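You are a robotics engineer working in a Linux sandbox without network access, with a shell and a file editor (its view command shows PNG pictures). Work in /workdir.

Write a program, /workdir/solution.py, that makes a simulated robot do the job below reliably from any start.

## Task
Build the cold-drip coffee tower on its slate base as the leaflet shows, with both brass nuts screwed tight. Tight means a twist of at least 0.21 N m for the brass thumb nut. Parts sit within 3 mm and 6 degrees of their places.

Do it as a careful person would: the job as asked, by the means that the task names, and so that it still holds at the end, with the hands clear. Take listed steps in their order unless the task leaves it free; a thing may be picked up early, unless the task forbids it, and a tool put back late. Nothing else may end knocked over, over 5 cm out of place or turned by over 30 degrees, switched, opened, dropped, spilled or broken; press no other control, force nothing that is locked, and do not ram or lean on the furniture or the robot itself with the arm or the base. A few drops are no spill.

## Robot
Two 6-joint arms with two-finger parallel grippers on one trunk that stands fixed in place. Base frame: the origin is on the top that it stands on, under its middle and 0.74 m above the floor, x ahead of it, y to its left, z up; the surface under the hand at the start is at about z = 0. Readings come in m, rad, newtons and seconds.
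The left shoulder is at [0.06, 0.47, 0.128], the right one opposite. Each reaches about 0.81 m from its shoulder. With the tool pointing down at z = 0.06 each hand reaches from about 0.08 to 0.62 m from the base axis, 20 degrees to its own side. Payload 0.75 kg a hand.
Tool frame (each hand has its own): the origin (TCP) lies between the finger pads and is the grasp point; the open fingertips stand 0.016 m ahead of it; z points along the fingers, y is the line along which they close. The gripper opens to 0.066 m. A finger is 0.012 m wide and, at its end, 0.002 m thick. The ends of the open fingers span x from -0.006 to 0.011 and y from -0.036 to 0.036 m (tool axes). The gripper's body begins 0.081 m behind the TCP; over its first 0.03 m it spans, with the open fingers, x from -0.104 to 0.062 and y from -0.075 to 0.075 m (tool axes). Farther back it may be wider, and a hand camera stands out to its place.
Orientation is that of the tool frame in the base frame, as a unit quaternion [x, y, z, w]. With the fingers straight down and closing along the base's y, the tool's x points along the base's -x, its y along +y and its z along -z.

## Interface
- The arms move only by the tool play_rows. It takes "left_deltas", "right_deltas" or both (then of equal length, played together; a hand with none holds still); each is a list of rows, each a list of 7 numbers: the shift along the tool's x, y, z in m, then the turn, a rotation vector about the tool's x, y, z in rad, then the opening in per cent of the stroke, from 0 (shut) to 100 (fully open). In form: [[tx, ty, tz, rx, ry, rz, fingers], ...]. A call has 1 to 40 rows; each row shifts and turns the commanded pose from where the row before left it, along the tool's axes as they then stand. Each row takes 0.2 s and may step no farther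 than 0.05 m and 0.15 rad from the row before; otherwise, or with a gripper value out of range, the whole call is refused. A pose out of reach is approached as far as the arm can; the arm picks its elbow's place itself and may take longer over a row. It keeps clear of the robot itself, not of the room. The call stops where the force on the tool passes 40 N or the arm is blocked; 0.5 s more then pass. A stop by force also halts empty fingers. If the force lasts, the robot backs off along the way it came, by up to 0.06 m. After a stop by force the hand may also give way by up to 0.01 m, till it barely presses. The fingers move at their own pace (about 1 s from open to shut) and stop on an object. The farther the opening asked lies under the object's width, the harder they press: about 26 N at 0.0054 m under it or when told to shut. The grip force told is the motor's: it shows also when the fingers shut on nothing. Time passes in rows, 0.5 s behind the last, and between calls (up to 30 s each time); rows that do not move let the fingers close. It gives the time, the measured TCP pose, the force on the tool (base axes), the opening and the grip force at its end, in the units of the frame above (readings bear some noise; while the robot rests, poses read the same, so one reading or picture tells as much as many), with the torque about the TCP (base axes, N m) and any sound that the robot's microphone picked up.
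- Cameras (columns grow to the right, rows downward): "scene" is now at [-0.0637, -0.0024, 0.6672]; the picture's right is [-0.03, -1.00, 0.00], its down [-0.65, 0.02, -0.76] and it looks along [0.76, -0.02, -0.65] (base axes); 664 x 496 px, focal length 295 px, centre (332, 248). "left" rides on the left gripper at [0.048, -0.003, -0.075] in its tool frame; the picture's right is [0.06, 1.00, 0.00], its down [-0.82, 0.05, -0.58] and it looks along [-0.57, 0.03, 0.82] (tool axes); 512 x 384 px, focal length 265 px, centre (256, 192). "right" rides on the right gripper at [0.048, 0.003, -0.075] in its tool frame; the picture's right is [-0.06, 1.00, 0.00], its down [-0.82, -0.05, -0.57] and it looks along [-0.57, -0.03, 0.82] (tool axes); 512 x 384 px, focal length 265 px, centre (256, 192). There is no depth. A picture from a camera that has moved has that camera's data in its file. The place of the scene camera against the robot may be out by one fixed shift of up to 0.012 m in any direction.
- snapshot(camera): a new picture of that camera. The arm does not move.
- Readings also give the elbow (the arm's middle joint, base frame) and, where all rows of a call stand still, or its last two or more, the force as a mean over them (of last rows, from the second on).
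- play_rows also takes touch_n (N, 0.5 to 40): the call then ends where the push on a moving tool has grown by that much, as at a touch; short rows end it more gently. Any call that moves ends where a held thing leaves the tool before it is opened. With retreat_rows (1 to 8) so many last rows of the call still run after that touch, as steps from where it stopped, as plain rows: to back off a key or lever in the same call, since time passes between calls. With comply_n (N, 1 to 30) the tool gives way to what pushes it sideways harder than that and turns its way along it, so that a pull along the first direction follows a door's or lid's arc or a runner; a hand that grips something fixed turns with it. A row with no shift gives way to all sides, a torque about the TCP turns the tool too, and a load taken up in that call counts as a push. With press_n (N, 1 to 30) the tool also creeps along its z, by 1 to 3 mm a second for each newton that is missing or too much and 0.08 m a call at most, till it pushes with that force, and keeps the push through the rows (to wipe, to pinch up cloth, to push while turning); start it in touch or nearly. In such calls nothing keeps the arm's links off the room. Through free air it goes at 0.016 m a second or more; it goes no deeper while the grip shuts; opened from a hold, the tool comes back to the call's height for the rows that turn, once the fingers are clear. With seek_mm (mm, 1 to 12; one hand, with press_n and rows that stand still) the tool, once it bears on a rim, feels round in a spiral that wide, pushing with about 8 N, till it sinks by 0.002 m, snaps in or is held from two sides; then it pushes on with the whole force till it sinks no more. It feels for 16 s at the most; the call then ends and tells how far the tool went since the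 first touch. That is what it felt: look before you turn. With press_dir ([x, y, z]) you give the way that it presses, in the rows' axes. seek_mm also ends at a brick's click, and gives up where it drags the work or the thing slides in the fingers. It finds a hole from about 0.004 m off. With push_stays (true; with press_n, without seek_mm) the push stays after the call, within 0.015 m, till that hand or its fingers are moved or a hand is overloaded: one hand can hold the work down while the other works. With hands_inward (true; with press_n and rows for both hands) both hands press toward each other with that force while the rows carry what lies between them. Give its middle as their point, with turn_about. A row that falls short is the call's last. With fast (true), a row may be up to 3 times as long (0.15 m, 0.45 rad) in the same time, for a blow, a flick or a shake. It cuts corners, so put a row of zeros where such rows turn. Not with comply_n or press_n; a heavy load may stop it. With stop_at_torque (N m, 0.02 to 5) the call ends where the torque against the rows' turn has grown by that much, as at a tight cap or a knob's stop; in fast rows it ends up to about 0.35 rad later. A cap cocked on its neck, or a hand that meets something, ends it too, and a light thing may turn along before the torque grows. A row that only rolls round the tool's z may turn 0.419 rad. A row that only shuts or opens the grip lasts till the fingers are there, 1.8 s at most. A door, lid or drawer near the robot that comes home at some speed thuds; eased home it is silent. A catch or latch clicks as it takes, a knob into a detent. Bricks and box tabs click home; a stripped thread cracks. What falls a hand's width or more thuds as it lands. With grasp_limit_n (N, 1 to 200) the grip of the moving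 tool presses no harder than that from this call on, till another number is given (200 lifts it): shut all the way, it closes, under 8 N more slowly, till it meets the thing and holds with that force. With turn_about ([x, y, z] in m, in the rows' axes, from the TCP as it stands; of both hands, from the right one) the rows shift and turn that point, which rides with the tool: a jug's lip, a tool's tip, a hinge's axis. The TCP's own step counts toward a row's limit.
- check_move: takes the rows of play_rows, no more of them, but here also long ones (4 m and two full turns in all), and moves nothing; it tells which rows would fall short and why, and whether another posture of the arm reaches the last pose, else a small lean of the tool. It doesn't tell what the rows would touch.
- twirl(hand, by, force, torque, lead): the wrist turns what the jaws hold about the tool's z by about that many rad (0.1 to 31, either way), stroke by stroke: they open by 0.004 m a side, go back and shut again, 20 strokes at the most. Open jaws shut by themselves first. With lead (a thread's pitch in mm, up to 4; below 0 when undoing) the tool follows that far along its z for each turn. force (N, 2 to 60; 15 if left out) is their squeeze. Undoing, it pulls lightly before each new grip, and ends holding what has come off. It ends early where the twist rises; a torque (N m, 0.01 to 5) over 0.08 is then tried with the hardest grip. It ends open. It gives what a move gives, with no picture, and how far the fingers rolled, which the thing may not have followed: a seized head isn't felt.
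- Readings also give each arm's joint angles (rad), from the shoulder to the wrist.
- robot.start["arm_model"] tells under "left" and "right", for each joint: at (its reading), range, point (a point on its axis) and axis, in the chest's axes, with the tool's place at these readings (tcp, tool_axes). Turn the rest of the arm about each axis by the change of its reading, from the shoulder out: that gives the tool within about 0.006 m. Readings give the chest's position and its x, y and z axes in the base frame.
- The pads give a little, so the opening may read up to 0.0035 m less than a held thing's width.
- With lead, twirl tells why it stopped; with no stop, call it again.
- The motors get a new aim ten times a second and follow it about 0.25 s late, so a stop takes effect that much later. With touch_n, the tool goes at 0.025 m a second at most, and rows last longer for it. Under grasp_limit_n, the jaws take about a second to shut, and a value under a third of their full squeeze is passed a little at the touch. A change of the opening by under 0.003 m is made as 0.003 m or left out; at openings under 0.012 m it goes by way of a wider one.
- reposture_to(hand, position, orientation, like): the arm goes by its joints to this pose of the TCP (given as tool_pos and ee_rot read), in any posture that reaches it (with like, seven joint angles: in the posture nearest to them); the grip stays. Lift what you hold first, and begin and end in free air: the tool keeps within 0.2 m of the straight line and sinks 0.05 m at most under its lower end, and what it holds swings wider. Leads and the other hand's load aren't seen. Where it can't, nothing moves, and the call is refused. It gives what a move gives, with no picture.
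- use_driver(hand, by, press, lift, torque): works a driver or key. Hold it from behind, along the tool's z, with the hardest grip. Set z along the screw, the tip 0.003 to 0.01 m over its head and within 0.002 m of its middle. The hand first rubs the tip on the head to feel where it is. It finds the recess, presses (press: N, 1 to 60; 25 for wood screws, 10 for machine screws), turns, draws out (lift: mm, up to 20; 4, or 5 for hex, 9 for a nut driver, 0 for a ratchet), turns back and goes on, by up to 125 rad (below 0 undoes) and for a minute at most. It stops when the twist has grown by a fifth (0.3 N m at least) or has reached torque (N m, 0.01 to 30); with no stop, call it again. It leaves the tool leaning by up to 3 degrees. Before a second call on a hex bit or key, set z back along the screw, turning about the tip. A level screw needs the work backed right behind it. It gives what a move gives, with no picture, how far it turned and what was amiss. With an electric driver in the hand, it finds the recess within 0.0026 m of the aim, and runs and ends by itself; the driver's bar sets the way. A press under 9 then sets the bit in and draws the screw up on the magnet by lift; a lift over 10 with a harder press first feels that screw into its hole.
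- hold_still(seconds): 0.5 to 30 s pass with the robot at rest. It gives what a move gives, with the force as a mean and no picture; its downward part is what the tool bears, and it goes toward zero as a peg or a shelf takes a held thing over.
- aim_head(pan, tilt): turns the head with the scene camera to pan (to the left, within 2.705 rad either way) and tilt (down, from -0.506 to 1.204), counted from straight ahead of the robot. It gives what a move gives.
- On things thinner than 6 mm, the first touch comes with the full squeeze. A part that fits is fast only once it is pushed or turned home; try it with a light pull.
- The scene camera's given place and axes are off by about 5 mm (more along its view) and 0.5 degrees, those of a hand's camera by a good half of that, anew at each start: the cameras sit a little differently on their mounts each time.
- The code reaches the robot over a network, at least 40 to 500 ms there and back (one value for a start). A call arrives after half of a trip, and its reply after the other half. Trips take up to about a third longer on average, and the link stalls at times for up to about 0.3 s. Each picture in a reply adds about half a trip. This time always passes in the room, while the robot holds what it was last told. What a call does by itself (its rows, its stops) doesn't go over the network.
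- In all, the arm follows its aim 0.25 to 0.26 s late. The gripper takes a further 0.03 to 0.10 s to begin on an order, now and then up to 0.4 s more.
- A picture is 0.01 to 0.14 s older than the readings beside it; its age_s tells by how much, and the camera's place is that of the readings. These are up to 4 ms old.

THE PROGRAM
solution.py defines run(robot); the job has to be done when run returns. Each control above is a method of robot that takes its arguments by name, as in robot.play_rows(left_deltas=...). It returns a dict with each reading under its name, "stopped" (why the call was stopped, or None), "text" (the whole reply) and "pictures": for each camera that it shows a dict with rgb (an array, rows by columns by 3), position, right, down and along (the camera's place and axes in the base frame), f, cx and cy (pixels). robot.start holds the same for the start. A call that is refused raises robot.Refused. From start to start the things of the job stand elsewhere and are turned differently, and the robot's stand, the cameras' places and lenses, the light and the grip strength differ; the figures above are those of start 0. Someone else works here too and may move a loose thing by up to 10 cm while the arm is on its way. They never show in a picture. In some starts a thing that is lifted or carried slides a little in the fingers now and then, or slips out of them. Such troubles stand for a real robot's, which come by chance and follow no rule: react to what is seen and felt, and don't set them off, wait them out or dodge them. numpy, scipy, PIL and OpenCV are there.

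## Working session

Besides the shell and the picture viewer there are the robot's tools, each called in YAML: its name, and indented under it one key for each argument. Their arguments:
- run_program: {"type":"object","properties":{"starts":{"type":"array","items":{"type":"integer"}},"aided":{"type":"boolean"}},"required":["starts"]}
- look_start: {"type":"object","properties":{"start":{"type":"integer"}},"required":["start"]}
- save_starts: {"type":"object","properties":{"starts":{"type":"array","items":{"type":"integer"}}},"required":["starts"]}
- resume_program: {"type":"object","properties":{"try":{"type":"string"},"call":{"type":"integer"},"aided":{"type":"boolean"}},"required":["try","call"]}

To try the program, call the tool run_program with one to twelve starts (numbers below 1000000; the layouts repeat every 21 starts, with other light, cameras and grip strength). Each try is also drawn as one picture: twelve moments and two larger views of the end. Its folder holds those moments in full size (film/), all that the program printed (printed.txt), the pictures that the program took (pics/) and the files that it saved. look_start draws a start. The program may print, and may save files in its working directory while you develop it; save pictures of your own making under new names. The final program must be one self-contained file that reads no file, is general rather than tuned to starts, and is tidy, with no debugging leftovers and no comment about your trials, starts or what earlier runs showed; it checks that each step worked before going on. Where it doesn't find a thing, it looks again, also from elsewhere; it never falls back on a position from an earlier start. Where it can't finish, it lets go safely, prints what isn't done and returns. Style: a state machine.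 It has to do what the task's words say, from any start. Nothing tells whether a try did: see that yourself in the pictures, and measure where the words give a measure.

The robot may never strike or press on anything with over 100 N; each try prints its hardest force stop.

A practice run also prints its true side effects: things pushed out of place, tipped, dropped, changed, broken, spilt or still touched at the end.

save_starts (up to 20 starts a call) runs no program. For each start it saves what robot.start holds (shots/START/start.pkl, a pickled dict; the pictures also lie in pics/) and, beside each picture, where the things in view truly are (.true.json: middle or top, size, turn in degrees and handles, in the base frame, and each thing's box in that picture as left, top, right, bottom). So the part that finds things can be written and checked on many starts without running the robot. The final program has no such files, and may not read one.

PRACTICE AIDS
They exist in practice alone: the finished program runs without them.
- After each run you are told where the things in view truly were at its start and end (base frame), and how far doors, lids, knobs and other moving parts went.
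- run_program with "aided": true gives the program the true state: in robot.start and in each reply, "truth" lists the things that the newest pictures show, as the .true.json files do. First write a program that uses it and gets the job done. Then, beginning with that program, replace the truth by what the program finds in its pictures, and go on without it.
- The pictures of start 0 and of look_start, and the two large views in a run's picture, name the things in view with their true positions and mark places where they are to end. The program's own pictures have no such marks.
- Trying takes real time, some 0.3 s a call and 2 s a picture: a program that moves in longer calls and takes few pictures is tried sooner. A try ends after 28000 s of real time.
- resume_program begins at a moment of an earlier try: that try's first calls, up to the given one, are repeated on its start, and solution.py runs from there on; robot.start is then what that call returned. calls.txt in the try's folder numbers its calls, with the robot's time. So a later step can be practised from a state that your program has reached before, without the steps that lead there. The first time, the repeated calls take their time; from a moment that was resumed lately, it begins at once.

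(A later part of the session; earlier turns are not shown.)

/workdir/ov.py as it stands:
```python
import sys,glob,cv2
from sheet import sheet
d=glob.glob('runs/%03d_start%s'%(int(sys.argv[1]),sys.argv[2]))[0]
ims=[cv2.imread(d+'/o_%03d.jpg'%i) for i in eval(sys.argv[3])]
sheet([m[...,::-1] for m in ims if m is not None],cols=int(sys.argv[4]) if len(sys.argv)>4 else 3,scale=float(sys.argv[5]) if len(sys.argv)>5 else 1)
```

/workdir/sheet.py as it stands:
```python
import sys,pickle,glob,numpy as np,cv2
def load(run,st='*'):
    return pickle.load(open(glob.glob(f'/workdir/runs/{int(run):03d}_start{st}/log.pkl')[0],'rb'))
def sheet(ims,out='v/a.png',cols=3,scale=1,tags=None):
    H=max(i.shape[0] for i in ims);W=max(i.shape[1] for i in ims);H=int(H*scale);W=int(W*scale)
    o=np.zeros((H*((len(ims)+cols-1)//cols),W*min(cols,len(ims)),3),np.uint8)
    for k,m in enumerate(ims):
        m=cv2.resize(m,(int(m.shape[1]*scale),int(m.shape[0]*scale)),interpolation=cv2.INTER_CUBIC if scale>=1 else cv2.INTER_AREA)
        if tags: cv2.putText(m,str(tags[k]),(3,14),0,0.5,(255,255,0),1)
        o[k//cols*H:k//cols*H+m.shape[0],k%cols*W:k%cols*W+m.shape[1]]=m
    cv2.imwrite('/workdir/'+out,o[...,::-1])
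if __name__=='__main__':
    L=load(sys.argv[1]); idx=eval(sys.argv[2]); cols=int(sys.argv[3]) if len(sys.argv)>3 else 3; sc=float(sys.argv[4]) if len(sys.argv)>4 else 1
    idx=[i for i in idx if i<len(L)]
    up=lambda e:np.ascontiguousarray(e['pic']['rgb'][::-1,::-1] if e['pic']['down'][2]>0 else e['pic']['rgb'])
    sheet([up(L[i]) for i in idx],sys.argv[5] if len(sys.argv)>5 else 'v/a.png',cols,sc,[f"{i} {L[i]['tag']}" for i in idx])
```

```bash
cd /workdir && grep -v nudge runs/015_start9/log.txt | grep -v 'base tilt' | cut -c1-200 | tail -n +8 | grep -v 'len [0-9]*$'
```

```text
  23 joints [ 0.4  0.3 -0.3 -2.4  3.5 -2.1]
  23 ===== ('post', 65.0, 26.4) right  1.3 b  -3 l 23 r0 q3 1.99 q4 -0.14 q5 0.44  1.0 b  18 l 66 r1 q3 1.33 q4 -1.46 q5 0.49
  25 fit 10 sup 0.88 len 541 | 0.88 post tilt 89.9 err [-1.7 -0.5  0.4] ttilt 90
  27 fit 11 sup 0.89 len 617 | 0.89 post tilt 89.8 err [-1.9 -0.4  0.7] ttilt 90
  32 grip 0.0 -> 19.2 force 25.1
  34 fit 12 sup 0.80 len 654 | 0.80 post tilt 90.0 err [-1.9 -0.3  0.7] ttilt 90 grasp [-0.5  0.1  0.2  0.5 -0.2 -0. ]
  36 fit 13 sup 0.85 len 643 | 0.85 post tilt 1.0 err [1.3 1.9 1.5] ttilt 1 grasp [-0.8  0.   1.   0.8 -0.3 -0. ]
  38 fit 14 sup 0.85 len 643 | 0.85 post tilt 0.3 err [1.8 0.5 0.3] ttilt 0 grasp [-0.8  0.   1.   1.  -0.3 -0.1]
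  55 grip 33.2 -> 32.8 force 0.0
  58 fit 15 sup 0.87 len 498 | 0.87 post tilt 0.3 err [1.  0.8 0.1] ttilt 0
  58 RESULT [ 0.9  0.4 -0.3  0.2 -0.2 -1. ] {'name': 'cherry post', 'centre': [0.554, -0.001, 0.119], 'size': [0.02, 0.02, 0.222], 'yaw': -73.0, 'tilt': 0, 'foot_top_z': [0.008, 0.23]}
  58 ===== ('post', -65.0, 26.4) right  1.0 b  -3 l 23 r0 q3 1.94 q4 -0.23 q5 0.47  0.5 b 108 l 66 r1 q3 1.46 q4  1.33 q5 1.13
  60 fit 16 sup 0.87 len 530 | 0.87 post tilt 89.8 err [-1.2 -0.5  0.2] ttilt 90
  62 fit 17 sup 0.86 len 624 | 0.86 post tilt 89.8 err [-1.4 -0.5  0.3] ttilt 90
  68 grip 0.0 -> 19.2 force 24.6
  70 fit 18 sup 0.77 len 660 | 0.77 post tilt 89.9 err [-1.2 -0.7  0.4] ttilt 90 grasp [-0.9  0.   0.8  0.1 -0.2 -0.1]
  72 fit 19 sup 0.89 len 657 | 0.89 post tilt 0.7 err [0.2 0.4 0.4] ttilt 1 grasp [-0.9  0.   0.8 -0.1 -0.2  0. ]
  74 fit 20 sup 0.90 len 658 | 0.90 post tilt 0.6 err [0.4 0.9 0.1] ttilt 1 grasp [-0.9  0.   0.8 -0.1 -0.3 -0. ]
  86 grip 33.2 -> 32.8 force 0.0
  89 fit 21 sup 0.92 len 492 | 0.92 post tilt 0.2 err [ 0.6  1.5 -0.1] ttilt 0
  89 RESULT [-0.1  1.  -0.5  0.1  0.2  0.4] {'name': 'cherry post', 'centre': [0.431, -0.042, 0.119], 'size': [0.02, 0.02, 0.222], 'yaw': 18.0, 'tilt': 0, 'foot_top_z': [0.008, 0.23]}
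  89 ===== ('carafe', 0, 21) left  0.8 b  29 l 50 r0 q3 1.70 q4  0.91 q5 1.22  1.3 b -71 l 50 r0 q3 1.27 q4 -0.85 q5 0.55
  93 fit 22 sup 0.73 len 508 | 0.73 carafe tilt 0.2 err [ 0.5  0.7 -0.2] ttilt 0
  95 fit 23 sup 0.72 len 607 | 0.72 carafe tilt 0.3 err [ 0.6  0.7 -0.3] ttilt 0
 105 grip 0.0 -> 45.2 force 11.6
 107 fit 24 sup 0.77 len 711 | 0.77 carafe tilt 1.9 err [1.  0.7 1.3] ttilt 2 grasp [-0.2 -0.2 -0.1 -1.  -0.9  0.8]
 109 fit 25 sup 0.72 len 719 | 0.72 carafe tilt 0.4 err [-0.   0.5  0.6] ttilt 1 grasp [-0.2 -0.1 -0.  -0.9 -0.6  0.7]
 111 fit 26 sup 0.71 len 711 | 0.71 carafe tilt 0.8 err [-0.4  1.6  0.9] ttilt 1 grasp [-0.1 -0.2 -0.1 -0.9 -0.3  0.8]
 123 grip 58.8 -> 58.8 force 0.1
 126 fit 27 sup 0.70 len 500 | 0.70 carafe tilt 6.0 err [ 0.4  0.9 -0.3] ttilt 7
 126 RESULT [ 0.  -2.   2.6 -6.   0.6  0.1] {'name': 'amber glass carafe', 'centre': [0.493, -0.021, 0.055], 'size': [0.056, 0.056, 0.063], 'yaw': 148.0, 'tilt': 7, 'foot_top_z': [0.019, 0.091]}
 126 ===== ('funnel', 0, 66.4) left  0.9 b  29 l 50 r1 q3 1.39 q4  0.99 q5 1.06  2.3 b -72 l 50 r1 q3 1.29 q4 -0.86 q5 0.55
 128 fit 28 sup 0.73 len 493 | 0.73 funnel tilt 0.3 err [ 0.7  1.  -0.4] ttilt 0
 130 fit 29 sup 0.67 len 634 | 0.67 funnel tilt 0.5 err [ 0.7  1.2 -0.6] ttilt 0
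 134 grip 0.0 -> 51.2 force 12.2
 136 fit 30 sup 0.55 len 640 | 0.55 funnel tilt 3.2 err [ 1.9  1.5 -2.1] ttilt 0 grasp [-0.9  0.   1.1 -0.4  3.  -0.2]
 139 fit 31 sup 0.53 len 675 | 0.53 funnel tilt 2.2 err [ 0.7  0.5 -1.7] ttilt 3 grasp [-1.1  0.2  1.4  0.2  4.7  0.2]
 141 fit 32 sup 0.54 len 657 | 0.54 funnel tilt 0.4 err [ 1.1  0.6 -2.1] ttilt 5 grasp [-1.2  0.1  1.5  0.4  4.6  0.1]
 150 grip 65.2 -> 65.2 force 0.1
 153 fit 33 sup 0.56 len 501 | 0.56 funnel tilt 1.4 err [ 1.8 -0.5 -1.7] ttilt 7
 153 RESULT [1.6 3.5 2.1 0.8 1.1 0.1] {'name': 'china funnel', 'centre': [0.493, -0.017, 0.085], 'size': [0.052, 0.052, 0.03], 'yaw': 82.0, 'tilt': 7, 'foot_top_z': [0.067, 0.104]}
 153 ===== ('wide shelf', 0, 126.4) right  1.2 b  -3 l 35 r0 q3 2.17 q4 -0.92 q5 0.38  0.9 b  18 l 35 r0 q3 1.40 q4 -0.44 q5 0.82
 157 fit 34 sup 0.87 len 799 | 0.87 wide shelf tilt 0.2 err [-1.3  0.   0.5] ttilt 0
 159 fit 35 sup 0.84 len 928 | 0.84 wide shelf tilt 0.2 err [-1.4  0.   0.7] ttilt 0
 162 grip 0.0 -> 31.2 force 25.1
 164 fit 36 sup 0.81 len 868 | 0.81 wide shelf tilt 0.4 err [-0.8 -0.5  1.8] ttilt 1 grasp [-0.4  0.  -0.3  0.  -0.2  0.2]
 166 fit 37 sup 0.77 len 871 | 0.77 wide shelf tilt 0.9 err [-0.3 -0.4  0.2] ttilt 1 grasp [-0.3  0.  -0.8 -0.1 -0.1  0.2]
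 168 fit 38 sup 0.78 len 873 | 0.78 wide shelf tilt 0.2 err [-0.4  0.2  1.2] ttilt 0 grasp [-0.3  0.  -0.9 -0.  -0.1  0.2]
 201 grip 45.2 -> 45.2 force 0.1
 204 fit 39 sup 0.86 len 602 | 0.86 wide shelf tilt 0.2 err [-0.1  0.2  0.1] ttilt 0
 204 RESULT [-0.1  0.3  0.7  0.1 -0.1  0. ] {'name': 'wide tower shelf', 'centre': [0.493, -0.021, 0.132], 'size': [0.162, 0.066, 0.01], 'yaw': -162.0, 'tilt': 0, 'foot_top_z': [0.127, 0.137]}
 204 ===== ('beaker', 0, 103.2) left  1.1 b  59 l 50 r1 q3 1.85 q4  0.77 q5 1.38  2.5 b -72 l 50 r1 q3 1.21 q4 -0.72 q5 0.66
 209 fit 40 sup 0.63 len 705 | 0.63 beaker tilt 0.8 err [ 1.   1.  -0.1] ttilt 0
 211 fit 41 sup 0.69 len 820 | 0.69 beaker tilt 0.7 err [ 0.9  1.1 -0.1] ttilt 0
 218 grip 0.0 -> 56.8 force 11.9
 220 fit 42 sup 0.68 len 900 | 0.68 beaker tilt 0.7 err [1.5 0.6 0.5] ttilt 0 grasp [ 0.6 -0.  -0.2 -0.1 -0.9 -0.2]
 223 fit 43 sup 0.33 len 892 | 0.33 beaker tilt 2.3 err [-5.1 11.  -6.8] ttilt 49 grasp [ 0.6 -0.2 -0.8 -0.4  1.8 -0.5]
 225 fit 44 sup 0.33 len 877 | 0.33 beaker tilt 2.0 err [-4.7 10.2 -8.5] ttilt 47 grasp [-0.1 -0.5  0.1 -0.7  3.7 -0.6]
 240 grip 66.0 -> 66.0 force 0.1
 243 fit 45 sup 0.27 len 604 | 0.27 beaker tilt 1.2 err [ -0.1   4.8 -25.9] ttilt 58
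 243 RESULT [-0.2  2.4  1.2 -0.8  0.9  0.2] {'name': 'glass brewing beaker', 'centre': [0.493, -0.023, 0.153], 'size': [0.058, 0.058, 0.046], 'yaw': -6.0, 'tilt': 58, 'foot_top_z': [0.106, 0.2]}
 243 ===== ('sieve', 0, 118.0) left  0.5 b  59 l 50 r1 q3 1.61 q4  0.84 q5 1.34  2.0 b -72 l 50 r1 q3 1.18 q4 -0.69 q5 0.69
 246 fit 46 sup 0.71 len 570 | 0.71 sieve tilt 0.5 err [ 1.3 -0.1  0.1] ttilt 0
 248 fit 47 sup 0.73 len 693 | 0.73 sieve tilt 0.7 err [ 1.2  0.1 -0. ] ttilt 0
 251 grip 0.0 -> 48.8 force 12.2
 253 fit 48 sup 0.77 len 742 | 0.77 sieve tilt 1.2 err [ 0.8 -0.   0.7] ttilt 0 grasp [ 0.3 -0.1 -0.8 -0.5 -1.3 -0.3]
 256 fit 49 sup 0.74 len 727 | 0.74 sieve tilt 0.4 err [1.3 1.4 0.4] ttilt 1 grasp [-0.  -0.1  0.1 -0.5 -1.1 -0.4]
 258 fit 50 sup 0.79 len 727 | 0.79 sieve tilt 1.0 err [0.8 0.8 0.8] ttilt 0 grasp [ 0.1 -0.2 -0.1 -0.7 -2.3 -0.6]
 271 grip 62.8 -> 63.2 force 0.1
 274 fit 51 sup 0.87 len 486 | 0.87 sieve tilt 0.5 err [ 0.7  0.8 -0.8] ttilt 0
 274 RESULT [-0.2 -0.5  2.3 -0.5  0.1 -0.1] {'name': 'steel coffee sieve', 'centre': [0.492, -0.022, 0.141], 'size': [0.05, 0.05, 0.04], 'yaw': -35.0, 'tilt': 0, 'foot_top_z': [0.121, 0.161]}
 274 ===== ('spreader', 0, 150.2) left  1.6 b -45 l 42 r1 q3 1.17 q4 -0.43 q5 0.48  1.2 b -72 l 42 r1 q3 0.97 q4 -0.46 q5 0.91
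 276 fit 52 sup 0.80 len 367 | 0.80 spreader tilt 0.5 err [ 0.9  0.3 -0.1] ttilt 0
 278 fit 53 sup 0.79 len 467 | 0.79 spreader tilt 0.5 err [ 0.9  0.2 -0.1] ttilt 0
 281 grip 0.0 -> 14.0 force 12.1
 283 fit 54 sup 0.77 len 266 | 0.77 spreader tilt 2.3 err [1.  1.  0.4] ttilt 1 grasp [ 1.   0.   0.9 -0.1 -1.5 -0. ]
 285 fit 55 sup 0.75 len 276 | 0.75 spreader tilt 0.4 err [ 0.5  1.4 -0. ] ttilt 2 grasp [ 0.9 -0.1  0.7 -0.4 -1.8 -0.2]
 287 fit 56 sup 0.70 len 280 | 0.70 spreader tilt 0.4 err [ 0.5  0.1 -0.3] ttilt 2 grasp [ 0.7 -0.3  1.1 -0.5 -0.9 -0.2]
 301 grip 27.6 -> 28.0 force 0.1
 304 fit 57 sup 0.84 len 379 | 0.84 spreader tilt 2.1 err [ 0.5 -0.3 -2.2] ttilt 0
 304 RESULT [ 0.7 -2.7  1.6 -2.  -0.6  0. ] {'name': 'drip spreader', 'centre': [0.493, -0.023, 0.166], 'size': [0.044, 0.044, 0.025], 'yaw': 43.0, 'tilt': 0, 'foot_top_z': [0.154, 0.179]}
 304 ===== ('narrow shelf', 0, 206.4) right  0.8 b  -3 l 35 r0 q3 1.87 q4 -0.76 q5 0.54  0.9 b  17 l 35 r0 q3 1.04 q4 -0.35 q5 1.10
 308 fit 58 sup 0.88 len 739 | 0.88 narrow shelf tilt 0.2 err [-1.2  0.3  0.3] ttilt 0
 310 fit 59 sup 0.85 len 897 | 0.85 narrow shelf tilt 0.1 err [-1.1  0.2  0.3] ttilt 0
 313 grip 0.0 -> 30.8 force 25.2
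 315 fit 60 sup 0.80 len 857 | 0.80 narrow shelf tilt 0.5 err [0.  0.1 0.4] ttilt 1 grasp [-1.   0.   0.3 -0.1 -0.1  0.3]
 317 fit 61 sup 0.75 len 857 | 0.75 narrow shelf tilt 0.8 err [-0.1 -0.6  2.1] ttilt 1 grasp [-1.1 -0.   0.3 -0.1 -0.2  0.2]
 319 fit 62 sup 0.76 len 857 | 0.76 narrow shelf tilt 0.1 err [0.7 0.2 0.3] ttilt 0 grasp [-1.1 -0.   0.3 -0.  -0.2  0.2]
 335 grip 44.8 -> 44.8 force 0.1
 338 fit 63 sup 0.79 len 694 | 0.79 narrow shelf tilt 0.5 err [ 0.4 -0.5  0.1] ttilt 0
 338 RESULT [ 0.7  0.2  0.7  0.5 -0.1 -0.3] {'name': 'narrow tower shelf', 'centre': [0.493, -0.021, 0.212], 'size': [0.162, 0.046, 0.01], 'yaw': -162.0, 'tilt': 0, 'foot_top_z': [0.207, 0.217]}
 338 ===== ('nut', 65.0, 216.4) left  0.7 b  45 l 50 r0 q3 1.10 q4  0.90 q5 1.23  1.1 b -42 l 50 r0 q3 0.84 q4  0.01 q5 0.79
 343 fit 64 sup 0.23 len 220 | 0.23 nut tilt 1.1 err [ 42.3 -91.8  -0.6] ttilt 0
 345 fit 65 sup 0.17 len 273 | 0.17 nut tilt 1.4 err [ 42.  -91.4  -0.6] ttilt 0
 352 grip 0.0 -> 0.0 force 8.5
 352 Traceback (most recent call last):
  File "/workdir/harness.py", line 69, in run
    try: f(spy)
         ~^^^^^
  File "solution.py", line 9, in run
    b.take(part,taking); b.put(part,putting,step); done.append(part)
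    ~~~~~~^^^^^^^^^^^^^
  File "/workdir/sol.py", line 1201, in take
    raise Setback("the jaws missed the " + part.kind.name)
sol.Setback: the jaws missed the nut
```

```bash
cd /workdir && python3 ov.py 15 9 "[22,24,26,27,28,30,32,33,34,36,38,39]" 4 .9; sed -n '/fit 26/,/fit 27/p' runs/015_start9/log.txt | grep nudge | cut -c1-150
```

```text
 112    nudge 0.0 [ 1.3 -0.9 -2.1 -0.6 -0.2  0.3] did [ 3.3 -2.2  0.9] z 33.9 F [ 1.5 -0.6  1.6] lead [ -3.8  12.3   5.   12.3   3.4 -12.6]
 113    nudge 0.0 [-1.   0.7 -2.7 -0.1  0.2 -0. ] did [-0.7  0.3 -1.9] z 32.0 F [-2.1  2.5  0.8] lead [-4.3 10.7  7.9 13.4  2.5 -7.9]
 114    nudge 0.0 [-0.5  0.5 -1.4 -0.2 -0.1 -0.1] did [ 0.3  0.7 -0.7] z 31.3 F [ 0.6 -1.4  1.9] lead [-3.4 11.5  8.5  8.2  3.2 -7.7]
 115    nudge 0.0 [-0.7  0.  -0.9 -0.5  0.3  0.3] did [-1.8 -0.2 -1.3] z 30.0 F [-3.1  1.9  1. ] lead [ 1.9 11.5  6.4  1.7  2.5 -6.6]
 116    nudge 0.0 [ 0.6  0.1  0.  -0.3 -0.1  0.1] did [ 0.1 -0.   0. ] z 30.0 F [0.2 0.3 1.1] lead [ 2.6 11.5  6.4 -2.9 -2.7 -6. ]
 117    nudge 0.0 [ 0.5  0.2  0.  -0.3 -0.1  0.1] did [ 0. -0. -0.] z 30.0 F [0.6 0.1 1.7] lead [ 3.1 11.6  6.6 -4.  -4.1 -5.4]
 118    nudge 0.0 [ 0.5  0.2  0.  -0.3 -0.1  0.1] did [ 0.9 -0.9 -0.6] z 29.3 F [ 2.8 -1.3  0.2] lead [ 3.6 11.2  0.5 11.   8.1 -9.9]
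 119    nudge 4.0 [-0.1  0.6 -0.   0.  -0.1 -0.3] did [ 0.  -0.3 -1.4] z 27.9 F [-1.7  0.8  1.5] lead [ 4.2 14.   6.3 -3.9 -3.2  7.5]
 120    nudge 4.0 [-0.1  0.7 -0.   0.1 -0.1 -0.2] did [ 0.9 -1.4  0. ] z 27.9 F [-1.   1.6  3.6] lead [ 4.  16.3 11.5  3.4 -2.6  8.3]
 121    nudge 4.0 [-0.6  1.4 -0.   0.3 -0.  -0.2] did [ 0.5 -0.7  0.2] z 28.1 F [0.3 0.  6.4] lead [ 3.8 19.9 14.5  9.  -1.5 -1.1]
```

View /workdir/v/a.png

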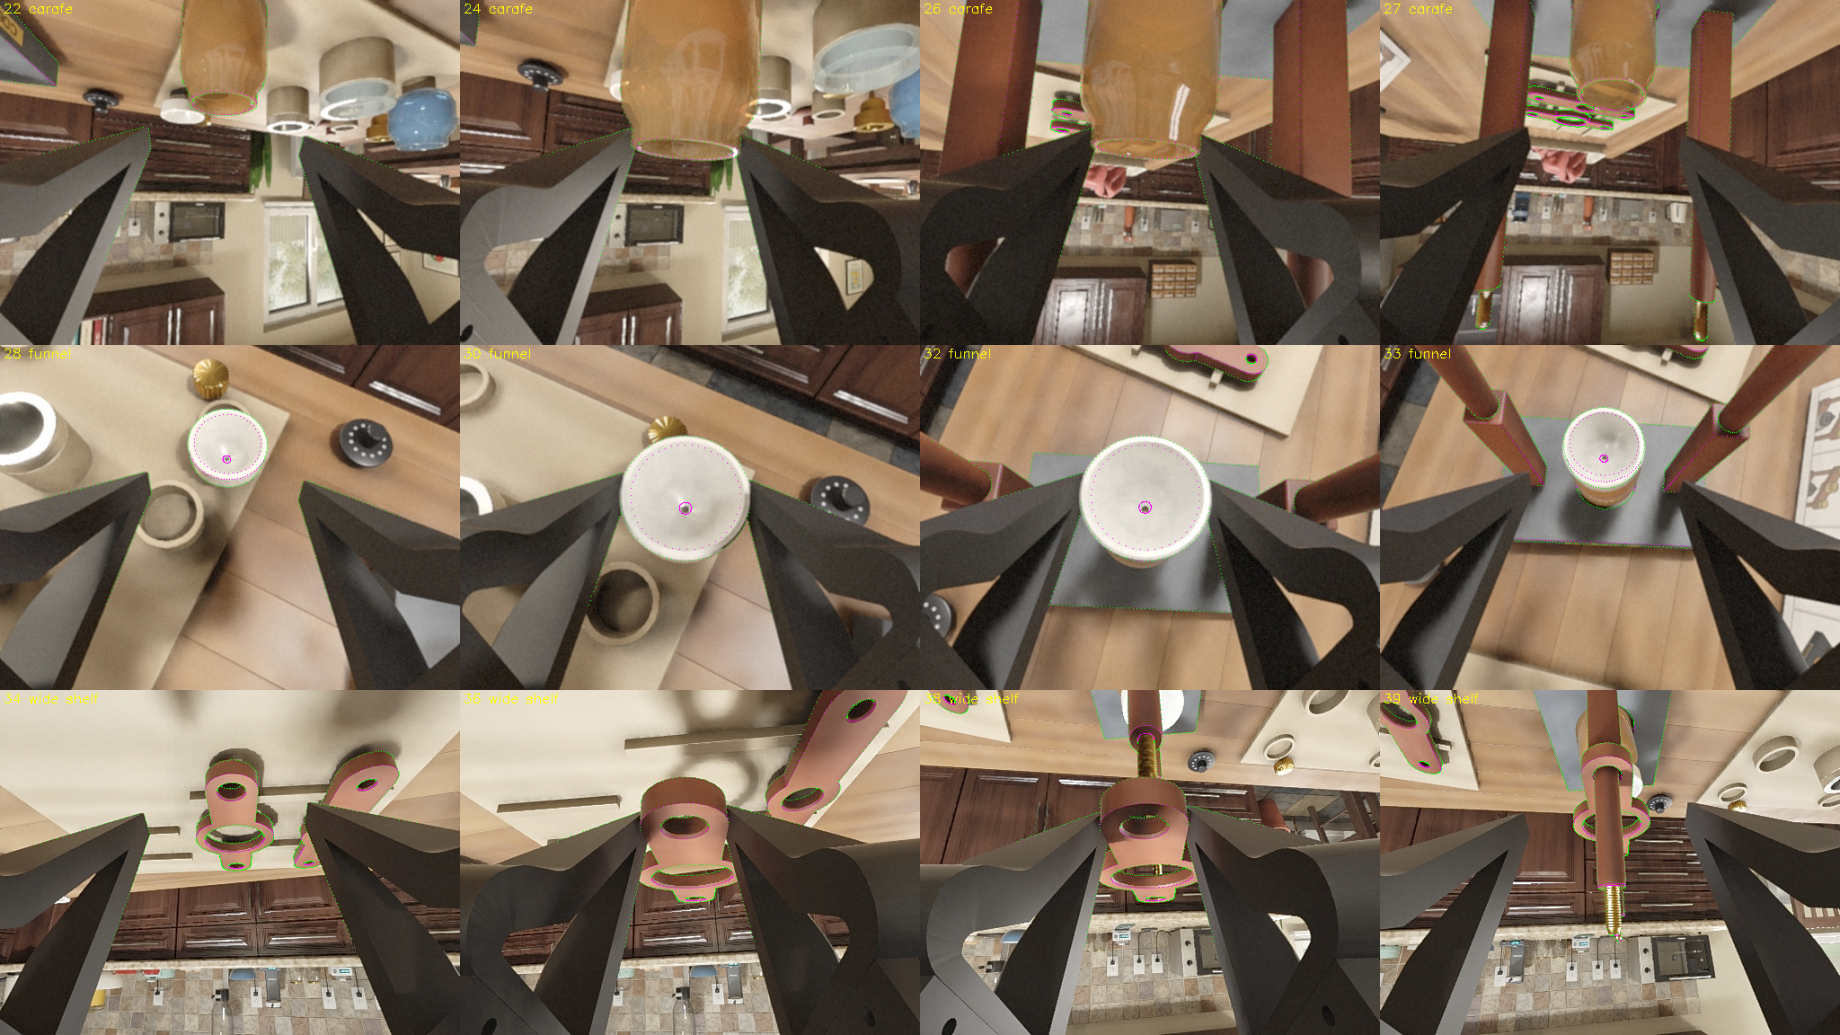

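```bash
cd /workdir && python3 ov.py 15 9 "[41,42,43,45,47,48,50,51,53,54,56,57]" 4 .9; sed -n '/fit 38/,/fit 39/p' runs/015_start9/log.txt | grep nudge | cut -c1-150 | tail -22
```

```text
 178    nudge 4.0 [ 0.1 -0.3 -0.   0.1 -0.1  0.1] did [-0.3  0.3 -3.9] z 196.1 F [ 6.1 11.2  1.8] lead [ -0.6 -19.1  11.   -2.6  -1.6   3.6]
 179    nudge 4.0 [ 0.3 -0.5 -0.   0.1 -0.1  0. ] did [ 0.4  0.6 -4.1] z 192.1 F [-2.7 -3.6  0. ] lead [-1.   5.  15.1 -5.9 -1.8  7.2]
 180    nudge 4.0 [ 0.1 -0.8 -0.   0.1 -0.1 -0. ] did [ 0.  -1.1 -4.8] z 187.2 F [1.3 2.3 2.3] lead [-1.7  7.1 13.  -3.2 -1.4  2.3]
 181    nudge 4.0 [ 0.  -0.2 -0.   0.1 -0.1  0.1] did [ 0.2 -0.8 -4.9] z 182.3 F [1.3 2.  2.7] lead [-1.4  8.1  8.9 -1.4  0.6 -0.8]
 182    nudge 4.0 [-0.   0.2 -0.   0.2 -0.1  0.2] did [-0.2  0.  -3.1] z 179.2 F [0.8 2.1 4. ] lead [-1.8  9.7  8.6 -0.7 -2.7  2.2]
 183    nudge 4.0 [ 0.1  0.2 -0.   0.2 -0.1  0.1] did [ 0.6  0.9 -2. ] z 177.2 F [0.5 1.9 2.9] lead [-1.7  7.9 17.3 -3.4 -7.7  4. ]
 184    nudge 4.0 [-0.2 -0.2 -0.   0.1 -0.   0.1] did [-0.1 -0.1 -4.4] z 172.8 F [0.8 1.7 3.5] lead [-2.1  8.4 14.1 -0.6 -3.9  2.6]
 185    nudge 4.0 [-0.2 -0.2 -0.   0.1  0.   0.1] did [ 0.1 -0.5 -4.2] z 168.6 F [0.1 0.6 2.5] lead [-1.3  9.5 11.3 -1.3 -1.1  1.7]
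 186    nudge 4.0 [-0.2  0.1 -0.   0.1 -0.   0.1] did [ 0.5  0.3 -3.8] z 164.9 F [1.4 1.6 2.9] lead [-1.1  8.1 13.2  0.6 -1.1 -1.4]
 187    nudge 4.0 [-0.5 -0.  -0.   0.1  0.   0.2] did [-0.4 -0.3 -4.1] z 160.7 F [2.2 1.6 3.8] lead [ 0.9  8.4 11.6  1.5 -1.5  0. ]
 188    nudge 4.0 [-0.2  0.1 -0.   0.1  0.1  0.2] did [-0.7 -0.  -3.2] z 157.5 F [1.3 0.1 3.1] lead [ 0.2  9.5 13.4 -2.8 -5.7  2.5]
 189    nudge 4.0 [ 0.1  0.1 -0.   0.1  0.   0.2] did [ 0.3  0.2 -3.3] z 154.3 F [0.4 0.9 3.4] lead [-1.5  9.9 14.3 -2.  -5.8  3.1]
 190    nudge 4.0 [-0.   0.  -0.   0.1  0.1  0.1] did [ 0.2  0.4 -4.8] z 149.4 F [1.  1.3 2.1] lead [-1.8  8.  13.8  0.1 -3.2  0.2]
 191    nudge 4.0 [-0.2 -0.2 -0.   0.1  0.1  0.1] did [-0.6 -0.3 -4.3] z 145.1 F [1.1 0.8 4. ] lead [-1.9 10.1  9.1 -0.9  0.3  2.8]
 192    nudge 4.0 [ 0.1 -0.  -0.   0.1  0.1  0.1] did [ 0.8  0.9 -3.2] z 141.9 F [1.3 0.9 2.5] lead [-2.1  6.6 17.1 -2.2 -5.9  4.5]
 193    nudge 4.0 [-0.3 -0.5 -0.   0.1  0.1  0.1] did [-0.6  0.2 -5.1] z 136.8 F [0.1 0.4 2.4] lead [-2.   6.1 17.  -5.3 -3.9  5.4]
 194    nudge 4.0 [-0.  -0.5 -0.   0.1 -0.   0.1] did [-0.4 -0.1 -4.4] z 132.4 F [0.2 1.5 2.6] lead [-2.   9.7 11.5 -5.1  2.8  7.3]
 195    nudge 4.0 [ 0.2 -0.5 -0.   0.1 -0.  -0. ] did [ 1.2  0.3 -3.8] z 128.6 F [ 0.6 -0.4  3.2] lead [-1.3  6.3 16.9 -5.5 -2.5  8.1]
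 196    nudge 1.9 [-0.4 -0.6 -0.   0.1  0.   0. ] did [ 0.6  0.1 -0.2] z 128.4 F [1.2 2.9 6. ] lead [ 0.6  8.7 16.   3.1  2.8  1.8]
 197    nudge 1.7 [-0.7 -0.6 -0.   0.   0.2  0.1] did [-0.   0.3 -0.1] z 128.2 F [1.9 1.9 5.8] lead [ 1.4  9.  18.7  4.9  4.2  2.4]
 198    nudge 1.5 [-0.7 -0.8 -0.   0.   0.2  0.1] did [-0.3  0.1  0. ] z 128.3 F [ 2.6  4.  10.8] lead [ 0.4 10.8 18.4 10.2  7.2  1.7]
 199    nudge 1.6 [-0.5 -0.8 -0.   0.   0.3  0. ] did [-0.6 -0.  -0. ] z 128.2 F [1.5 0.1 8. ] lead [-0.7 11.8 21.3 10.4  5.7  2.5]
```

View /workdir/v/a.png

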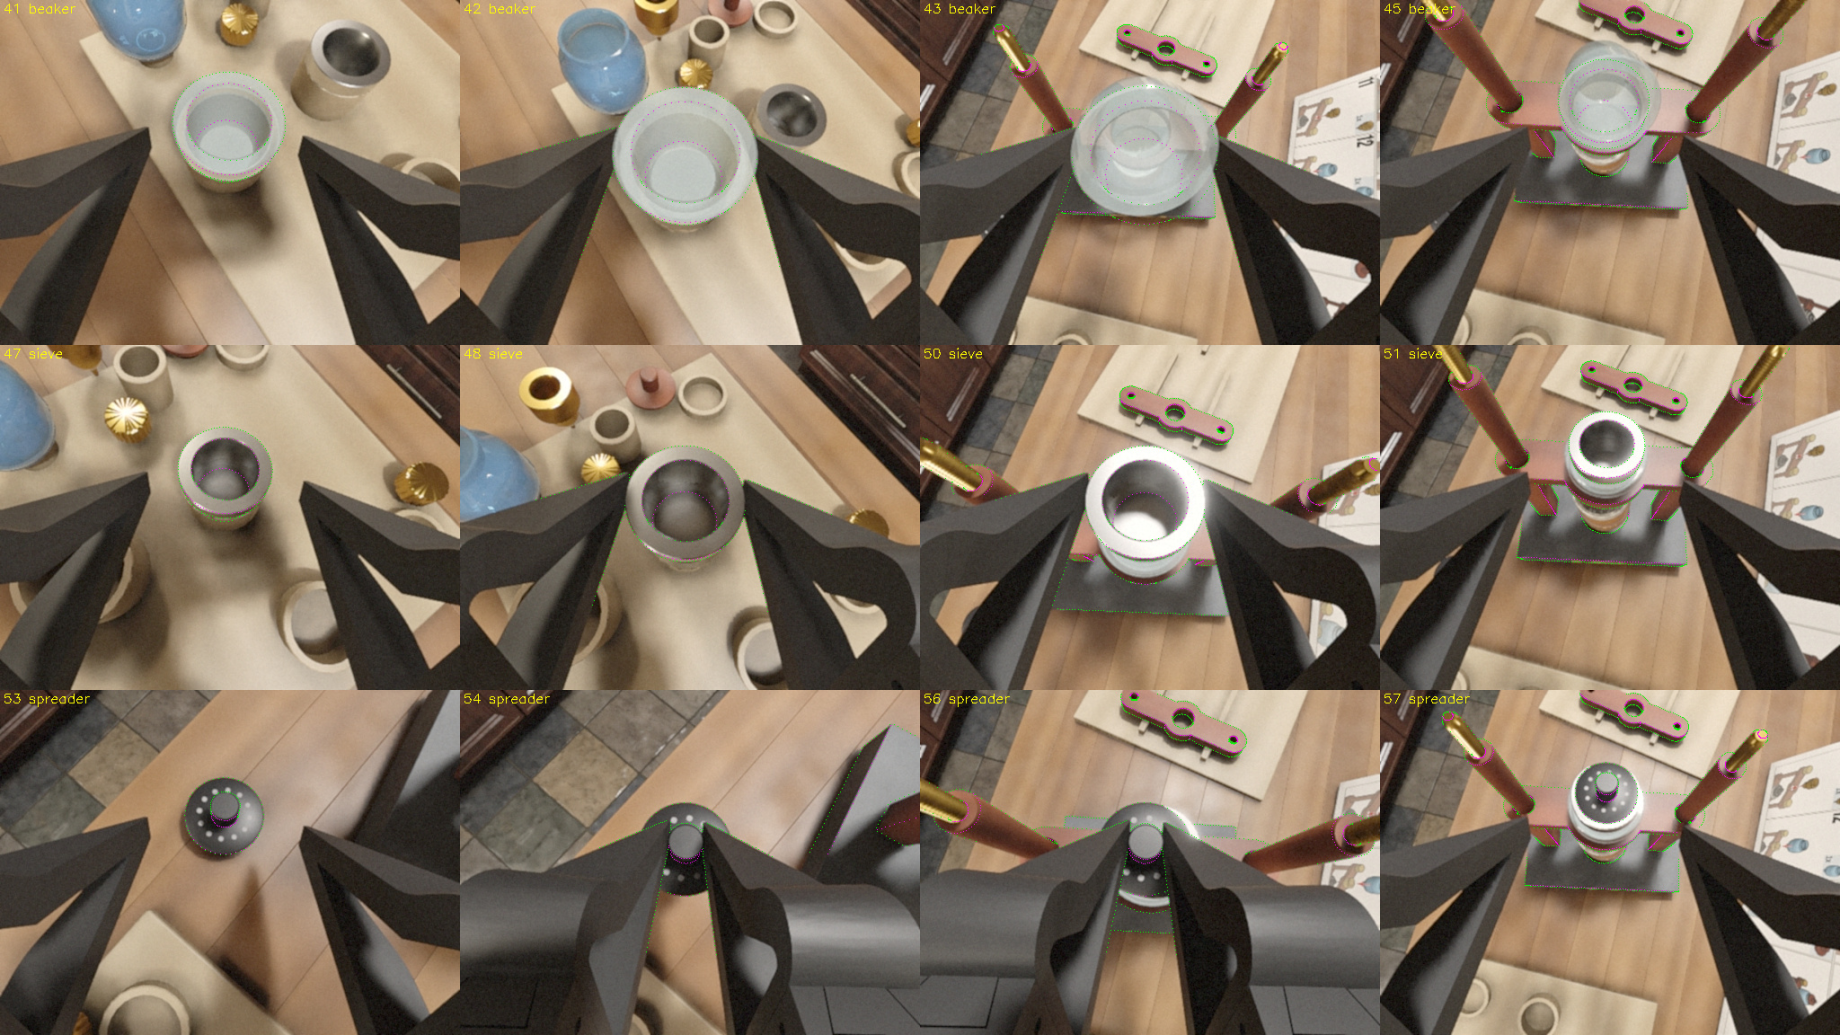

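```bash
cd /workdir && grep 'base tilt' runs/015_start9/log.txt | awk '{print $3,$5,$7,$9,$14,$15,$16,$17}' | tr '\n' ';' | cut -c1-1500; python3 - <<'E'
import pickle,numpy as np
np.set_printoptions(precision=2,suppress=True)
st,R=pickle.load(open('runs/015_start9/rec.pkl','rb'))
for i in range(217,224):
    n,k,r=R[i]; print(i+1,n,len(k.get('left_deltas',[])),r.get('left_joint angles'),r.get('left_gripper_width'),r.get('left_finger_force'))
print(R[220][2]['text'])
E
sed -n '/fit 56/,/fit 57/p' runs/015_start9/log.txt | grep nudge | cut -c1-150; sed -n '/fit 50/,/fit 51/p' runs/015_start9/log.txt | grep nudge | cut -c1-150 | tail -4;  sed -n '/fit 14/,/fit 15/p' runs/015_start9/log.txt | grep nudge | cut -c1-150
```

```text
2 0.84 414 0.86 [0. 0. 1.] ttilt;3 0.86 661 0.88 [-0.1 -0. 1. ];4 0.81 2230 0.86 [-0.1 0. 1. ];5 0.78 1259 0.83 [-0.2 0.1 1. ];6 0.75 47 0.75 [-0.2 0.1 1. ];7 0.86 2063 0.93 [-0.2 0.1 1. ];8 0.86 2249 0.92 [-0.2 0.1 1. ];13 0.83 743 0.77 [-0.2 0.2 1. ];14 0.81 757 0.79 [-0.2 0.2 1. ];15 0.88 1098 0.88 [-0.4 0.5 1. ];19 0.85 991 0.92 [-0.2 0.1 1. ];20 0.90 655 0.90 [-0.2 0. 1. ];21 0.87 998 0.94 [ 0.1 -0.1 1.;22 0.78 778 0.87 [ 0.1 -0.1 1.;24 0.77 547 0.81 [ 0.2 -0.1 1.;25 0.75 1600 0.77 [-0.3 -0.4 1. ];26 0.75 1684 0.70 [-0.4 -0.2 1. ];27 0.78 2143 0.78 [-0. -0.4 1. ];31 0.83 1927 0.71 [-0.1 -0.1 1. ];32 0.84 1506 0.90 [-0.2 0. 1. ];33 0.71 1769 0.58 [-0.1 0.1 1. ];37 0.83 1029 0.93 [-0.1 -0.2 1. ];38 0.82 1020 0.93 [-0. -0.2 1. ];39 0.84 1313 0.92 [ 0. -0.2 1.;43 0.78 1899 0.66 [-0.2 -0.3 1. ];44 0.78 2055 0.89 [-0.3 -0.2 1. ];45 0.75 2467 0.63 [-0.3 0.1 1. ];49 0.76 1888 0.61 [-0.2 0. 1. ];50 0.74 2038 0.73 [-0.1 -0. 1. ];51 0.75 2526 0.63 [-0.1 0.1 1. ];52 0.73 1149 0.57 [-0. 0. 1.] ttilt;54 0.69 886 0.70 [-0.1 0. 1. ];56 0.75 2098 0.82 [-0.1 -0.1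 1. ];57 0.72 2277 0.70 [-0. -0.1 1. ];58 0.93 746 0.93 [-0. -0.1 1. ];60 0.92 574 0.94 [-0. -0.2 1. ];61 0.84 473 0.68 [ 0. -0.2 1.;62 0.83 501 0.83 [-0. -0.3 1. ];63 0.80 339 0.90 [-0.4 -0.7 1. ];
218 play_rows 3 [0.916, 0.429, 0.0, 1.847, -0.778, 1.384, -0.864] 0.0568 11.9
219 play_rows 10 [0.915, 0.332, 0.0, 1.812, -0.766, 1.477, -0.951] 0.0568 12.0
220 snapshot 0 None None None
221 play_rows 40 [0.689, 0.358, 0.0, 1.386, 0.485, 0.894, 1.679] 0.0568 11.7
222 play_rows 8 [0.654, 0.358, 0.0, 1.316, 0.702, 0.787, 2.149] 0.0568 11.0
223 snapshot 0 None None None
224 play_rows 7 [0.721, 0.571, 0.0, 1.086, 0.585, 0.77, 2.274] 0.0568 11.3
time_s: 379.7
left_tool_pos: [0.4425, 0.0602, 0.1795]
left_ee_rot: [-0.533, 0.781, -0.307, -0.111]
left_force: [-6.2, 5.9, -0.9]
left_wrist_torque: [0.11, 0.12, -0.08]
left_gripper_width: 0.0568
left_finger_force: 11.7
left_joint angles: [0.689, 0.358, 0.0, 1.386, 0.485, 0.894, 1.679]
left_elbow: [0.1839, 0.368, 0.3881]
right_tool_pos: [0.2901, -0.6736, 0.3155]
right_ee_rot: [0.36, 0.932, 0.025, 0.032]
right_force: [5.7, -3.9, 3.7]
right_wrist_torque: [-0.18, -0.11, -0.06]
right_gripper_width: 0.066
right_finger_force: 0.0
right_joint angles: [-0.771, -0.164, 0.0, 1.461, 0.073, 1.805, -0.017]
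right_elbow: [0.0669, -0.477, 0.4341]
left joints allow a turn about the tool's z of: [4.712, -1.222]
chest position: [0.0001, 0.0001, 0.1281]
chest axes: [[1.0, 0.0, 0.0], [0.0, 1.0, 0.0], [0.0, 0.0, 1.0]]
head pan, tilt: [0.119, 0.848]
 288    nudge 0.0 [-2.6 -2.1 -1.9  0.2  0.2 -0.5] did [-2.  -2.2 -1. ] z 162.8 F [-1.6  1.6  1.9] lead [-3.6 10.8  6.9  0.7 -3.5 -1.3]
 289    nudge 0.0 [-1.2 -0.5 -1.2  0.3  0.1 -0.1] did [-1.2 -0.1 -5.4] z 157.5 F [-6.9  6.  -1.7] lead [-4.9  3.4  8.8  2.5 -3.2 -0.5]
 290    nudge 0.0 [-0.4 -0.5  2.6 -0.  -0.4 -0. ] did [-1.4 -2.2  2.9] z 160.4 F [ 2.2 -1.6 -1.2] lead [-3.6 -9.1  0.2  4.7 -0.2 -3.1]
 291    nudge 0.0 [ 0.6  1.1  0.6  0.2 -0.3  0.3] did [ 0.5  1.  -0.2] z 160.2 F [-0.3  0.3 -2.7] lead [-0.4 -9.5 -5.6 13.1  1.8 -8. ]
 292    nudge 0.0 [ 0.3  0.4  0.7  0.2 -0.4  0.3] did [ 0. -0. -0.] z 160.2 F [-0.6  0.4 -1.5] lead [ -0.6 -10.2  -6.5  17.1   2.2  -9.5]
 293    nudge 0.0 [ 0.3  0.4  0.7  0.2 -0.4  0.3] did [2.9 1.2 4.1] z 164.2 F [-4.4  3.1 -3.7] lead [ -0.9 -10.1   5.1   2.2  -1.3   3.1]
 294    nudge 0.0 [-1.7 -0.5 -2.1  0.1  0.  -0. ] did [-2.1  0.2 -1.2] z 163.1 F [-7.2  5.8 -2.1] lead [-3.1  7.6  7.6  4.8 -4.8  0.8]
 295    nudge 4.0 [-0.2 -0.4 -0.  -0.1 -0.2  0.2] did [-0.2 -0.7 -4.3] z 158.8 F [ 3.2 -2.9  3.3] lead [-4.3  7.9  3.8  5.9 -0.5 -0.9]
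 296    nudge 4.0 [-0.1 -0.1 -0.   0.1 -0.3  0.1] did [ 0.1 -1.3 -1. ] z 157.8 F [ 2.  -0.7  2.5] lead [-3.3  7.7 11.9 -2.3 -3.9  5.9]
 297    nudge 4.0 [-0.2  0.6 -0.   0.2 -0.2  0.1] did [ 0.4 -0.5 -3.6] z 154.2 F [ 2.9 -2.   3.9] lead [-3.9  7.4 10.7  5.   3.   3.4]
 298    nudge 4.0 [-0.4  0.8 -0.   0.3 -0.1  0.1] did [-0.1 -0.1 -0.1] z 154.1 F [ 4.  -3.3  5.7] lead [-4.1  7.5 21.9 -0.5 -9.1  1.2]
 299    nudge 3.9 [-0.3  0.9 -0.   0.3 -0.   0.2] did [ 0.5 -2.3 -0.1] z 154.0 F [ 6.1 -4.   9.5] lead [-3.6  7.9 25.6 11.1  1.5 -0.9]
 266    nudge 4.0 [-0.6  0.7 -0.  -0.2 -0.1  0. ] did [-1.5 -0.3 -3.1] z 148.1 F [ 2.7 -2.6  3.1] lead [ 3.1  8.8  8.8  2.6 -7.  -1. ]
 267    nudge 4.0 [ 0.1  0.8 -0.  -0.2 -0.2  0.2] did [ 0.6  1.1 -3. ] z 145.1 F [ 3.8 -2.4  1.6] lead [ 1.7 11.2  6.4  2.8 -4.5 -3. ]
 268    nudge 4.0 [-0.2  0.2 -0.  -0.1 -0.1  0.2] did [ 0.3  0.2 -2.3] z 142.8 F [ 1.6 -0.9  2.6] lead [ 1.7 12.8  8.5 -4.5 -4.3  4.5]
 269    nudge 4.0 [-0.4  0.1 -0.  -0.1 -0.1  0.2] did [-0.3 -0.1 -3. ] z 139.8 F [ 1.3 -0.3  2.6] lead [ 1.7 14.   8.9 -3.5 -3.9  1.4]
  39    nudge 0.0 [-1.7  0.7 -2.6  0.1 -0.2 -0.2] did [-2.3  2.9 -1.1] z 33.0 F [-0.7 -1.9  0.9] lead [-0.3 12.3  6.3  2.9 -1.1 -1.3]
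  40    nudge 0.0 [-0.1 -1.3 -1.8 -0.2 -0.4 -0.3] did [-0.1  0.5  0. ] z 33.0 F [ 0.  -0.9  2. ] lead [-0.4 13.2  7.8  4.9  5.9 -5.7]
  41    nudge 0.0 [-0.  -1.6 -1.8 -0.3 -0.4 -0.3] did [-0.5 -0.8 -1.6] z 31.5 F [0.5 1.4 2.2] lead [-0.4 12.9  9.1  0.   8.9 -2.3]
  42    nudge 0.0 [ 0.3 -1.1 -0.7 -0.2 -0.5 -0.3] did [-0.3 -2.5 -2.9] z 28.6 F [-1.4 -3.5  0.8] lead [-0.3 12.5  3.2  2.7 10.6  0. ]
  43    nudge 0.0 [ 0.5  0.7  1.3  0.3 -0.5 -0.3] did [ 0.8 -0.1  0.6] z 29.2 F [-2.9 -5.3  1.9] lead [ 2.  12.1 -5.4  1.9  9.8 -1.5]
  44    nudge 0.0 [-0.1  0.7  0.8  0.2 -0.3 -0.2] did [-0.2  1.8  1.6] z 30.9 F [-4.5 -5.6  0.8] lead [ -0.6  12.2  -6.5  10.1   7.4 -10.1]
  45    nudge 0.0 [ 0.1 -0.5 -0.3  0.  -0.1 -0.2] did [0. 0. 0.] z 30.9 F [-4.1 -5.2  1.1] lead [-0.7 12.4 -6.2 10.6  9.4 -9.4]
  46    nudge 4.0 [ 0.1 -0.4 -0.   0.  -0.1 -0.1] did [ 1.6 -0.3 -3.3] z 27.6 F [-1.1 -1.   1.5] lead [-1.1  9.4  7.7  5.1  2.7 -8.5]
  47    nudge 4.0 [-0.7 -0.2 -0.  -0.1  0.1  0.1] did [-0.4  1.5 -1.7] z 25.9 F [ 0.8 -0.2  3.1] lead [-0.4 10.1 12.  -0.1  1.   1.3]
  48    nudge 4.0 [-0.5 -1.  -0.  -0.1  0.2  0.1] did [ 0.6  0.1 -0.6] z 25.3 F [ 0.  -0.9  3.6] lead [ 1.3 13.4 13.7  5.4  2.9 -0.1]
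  49    nudge 4.0 [-0.8 -1.  -0.  -0.1  0.4  0.1] did [-1.1 -1.9 -6.4] z 18.8 F [ 0.2 -1.2  2.4] lead [  2.1  10.4  17.5 -16.4   3.7  23.2]
  50    nudge 4.0 [-0.3 -0.1 -0.   0.3  0.2  0.1] did [ 0.4  0.5 -3.8] z 15.0 F [0.3 0.  3.3] lead [  1.9   8.2  21.4 -15.5  -2.2  25.3]
  51    nudge 4.0 [-0.5 -0.3 -0.   0.3  0.2  0.1] did [-0.2 -0.1 -3.5] z 11.6 F [0.7 1.4 1.6] lead [ 1.9 10.6 15.6 -0.7 -2.3  6. ]
  52    nudge 3.2 [-0.4 -0.3 -0.   0.1  0.2  0.2] did [-0.   0.2 -2.2] z 9.3 F [0.8 1.9 2.2] lead [ 2.4 12.8 13.3  5.6 -0.2 -2.7]
  53    nudge 0.9 [-0.4 -0.4 -0.  -0.   0.3  0.2] did [-1.2 -0.5 -1.9] z 7.5 F [ 1.1 -0.4  3.5] lead [ 2.5 14.  10.7  2.2  1.9 -1.2]
```

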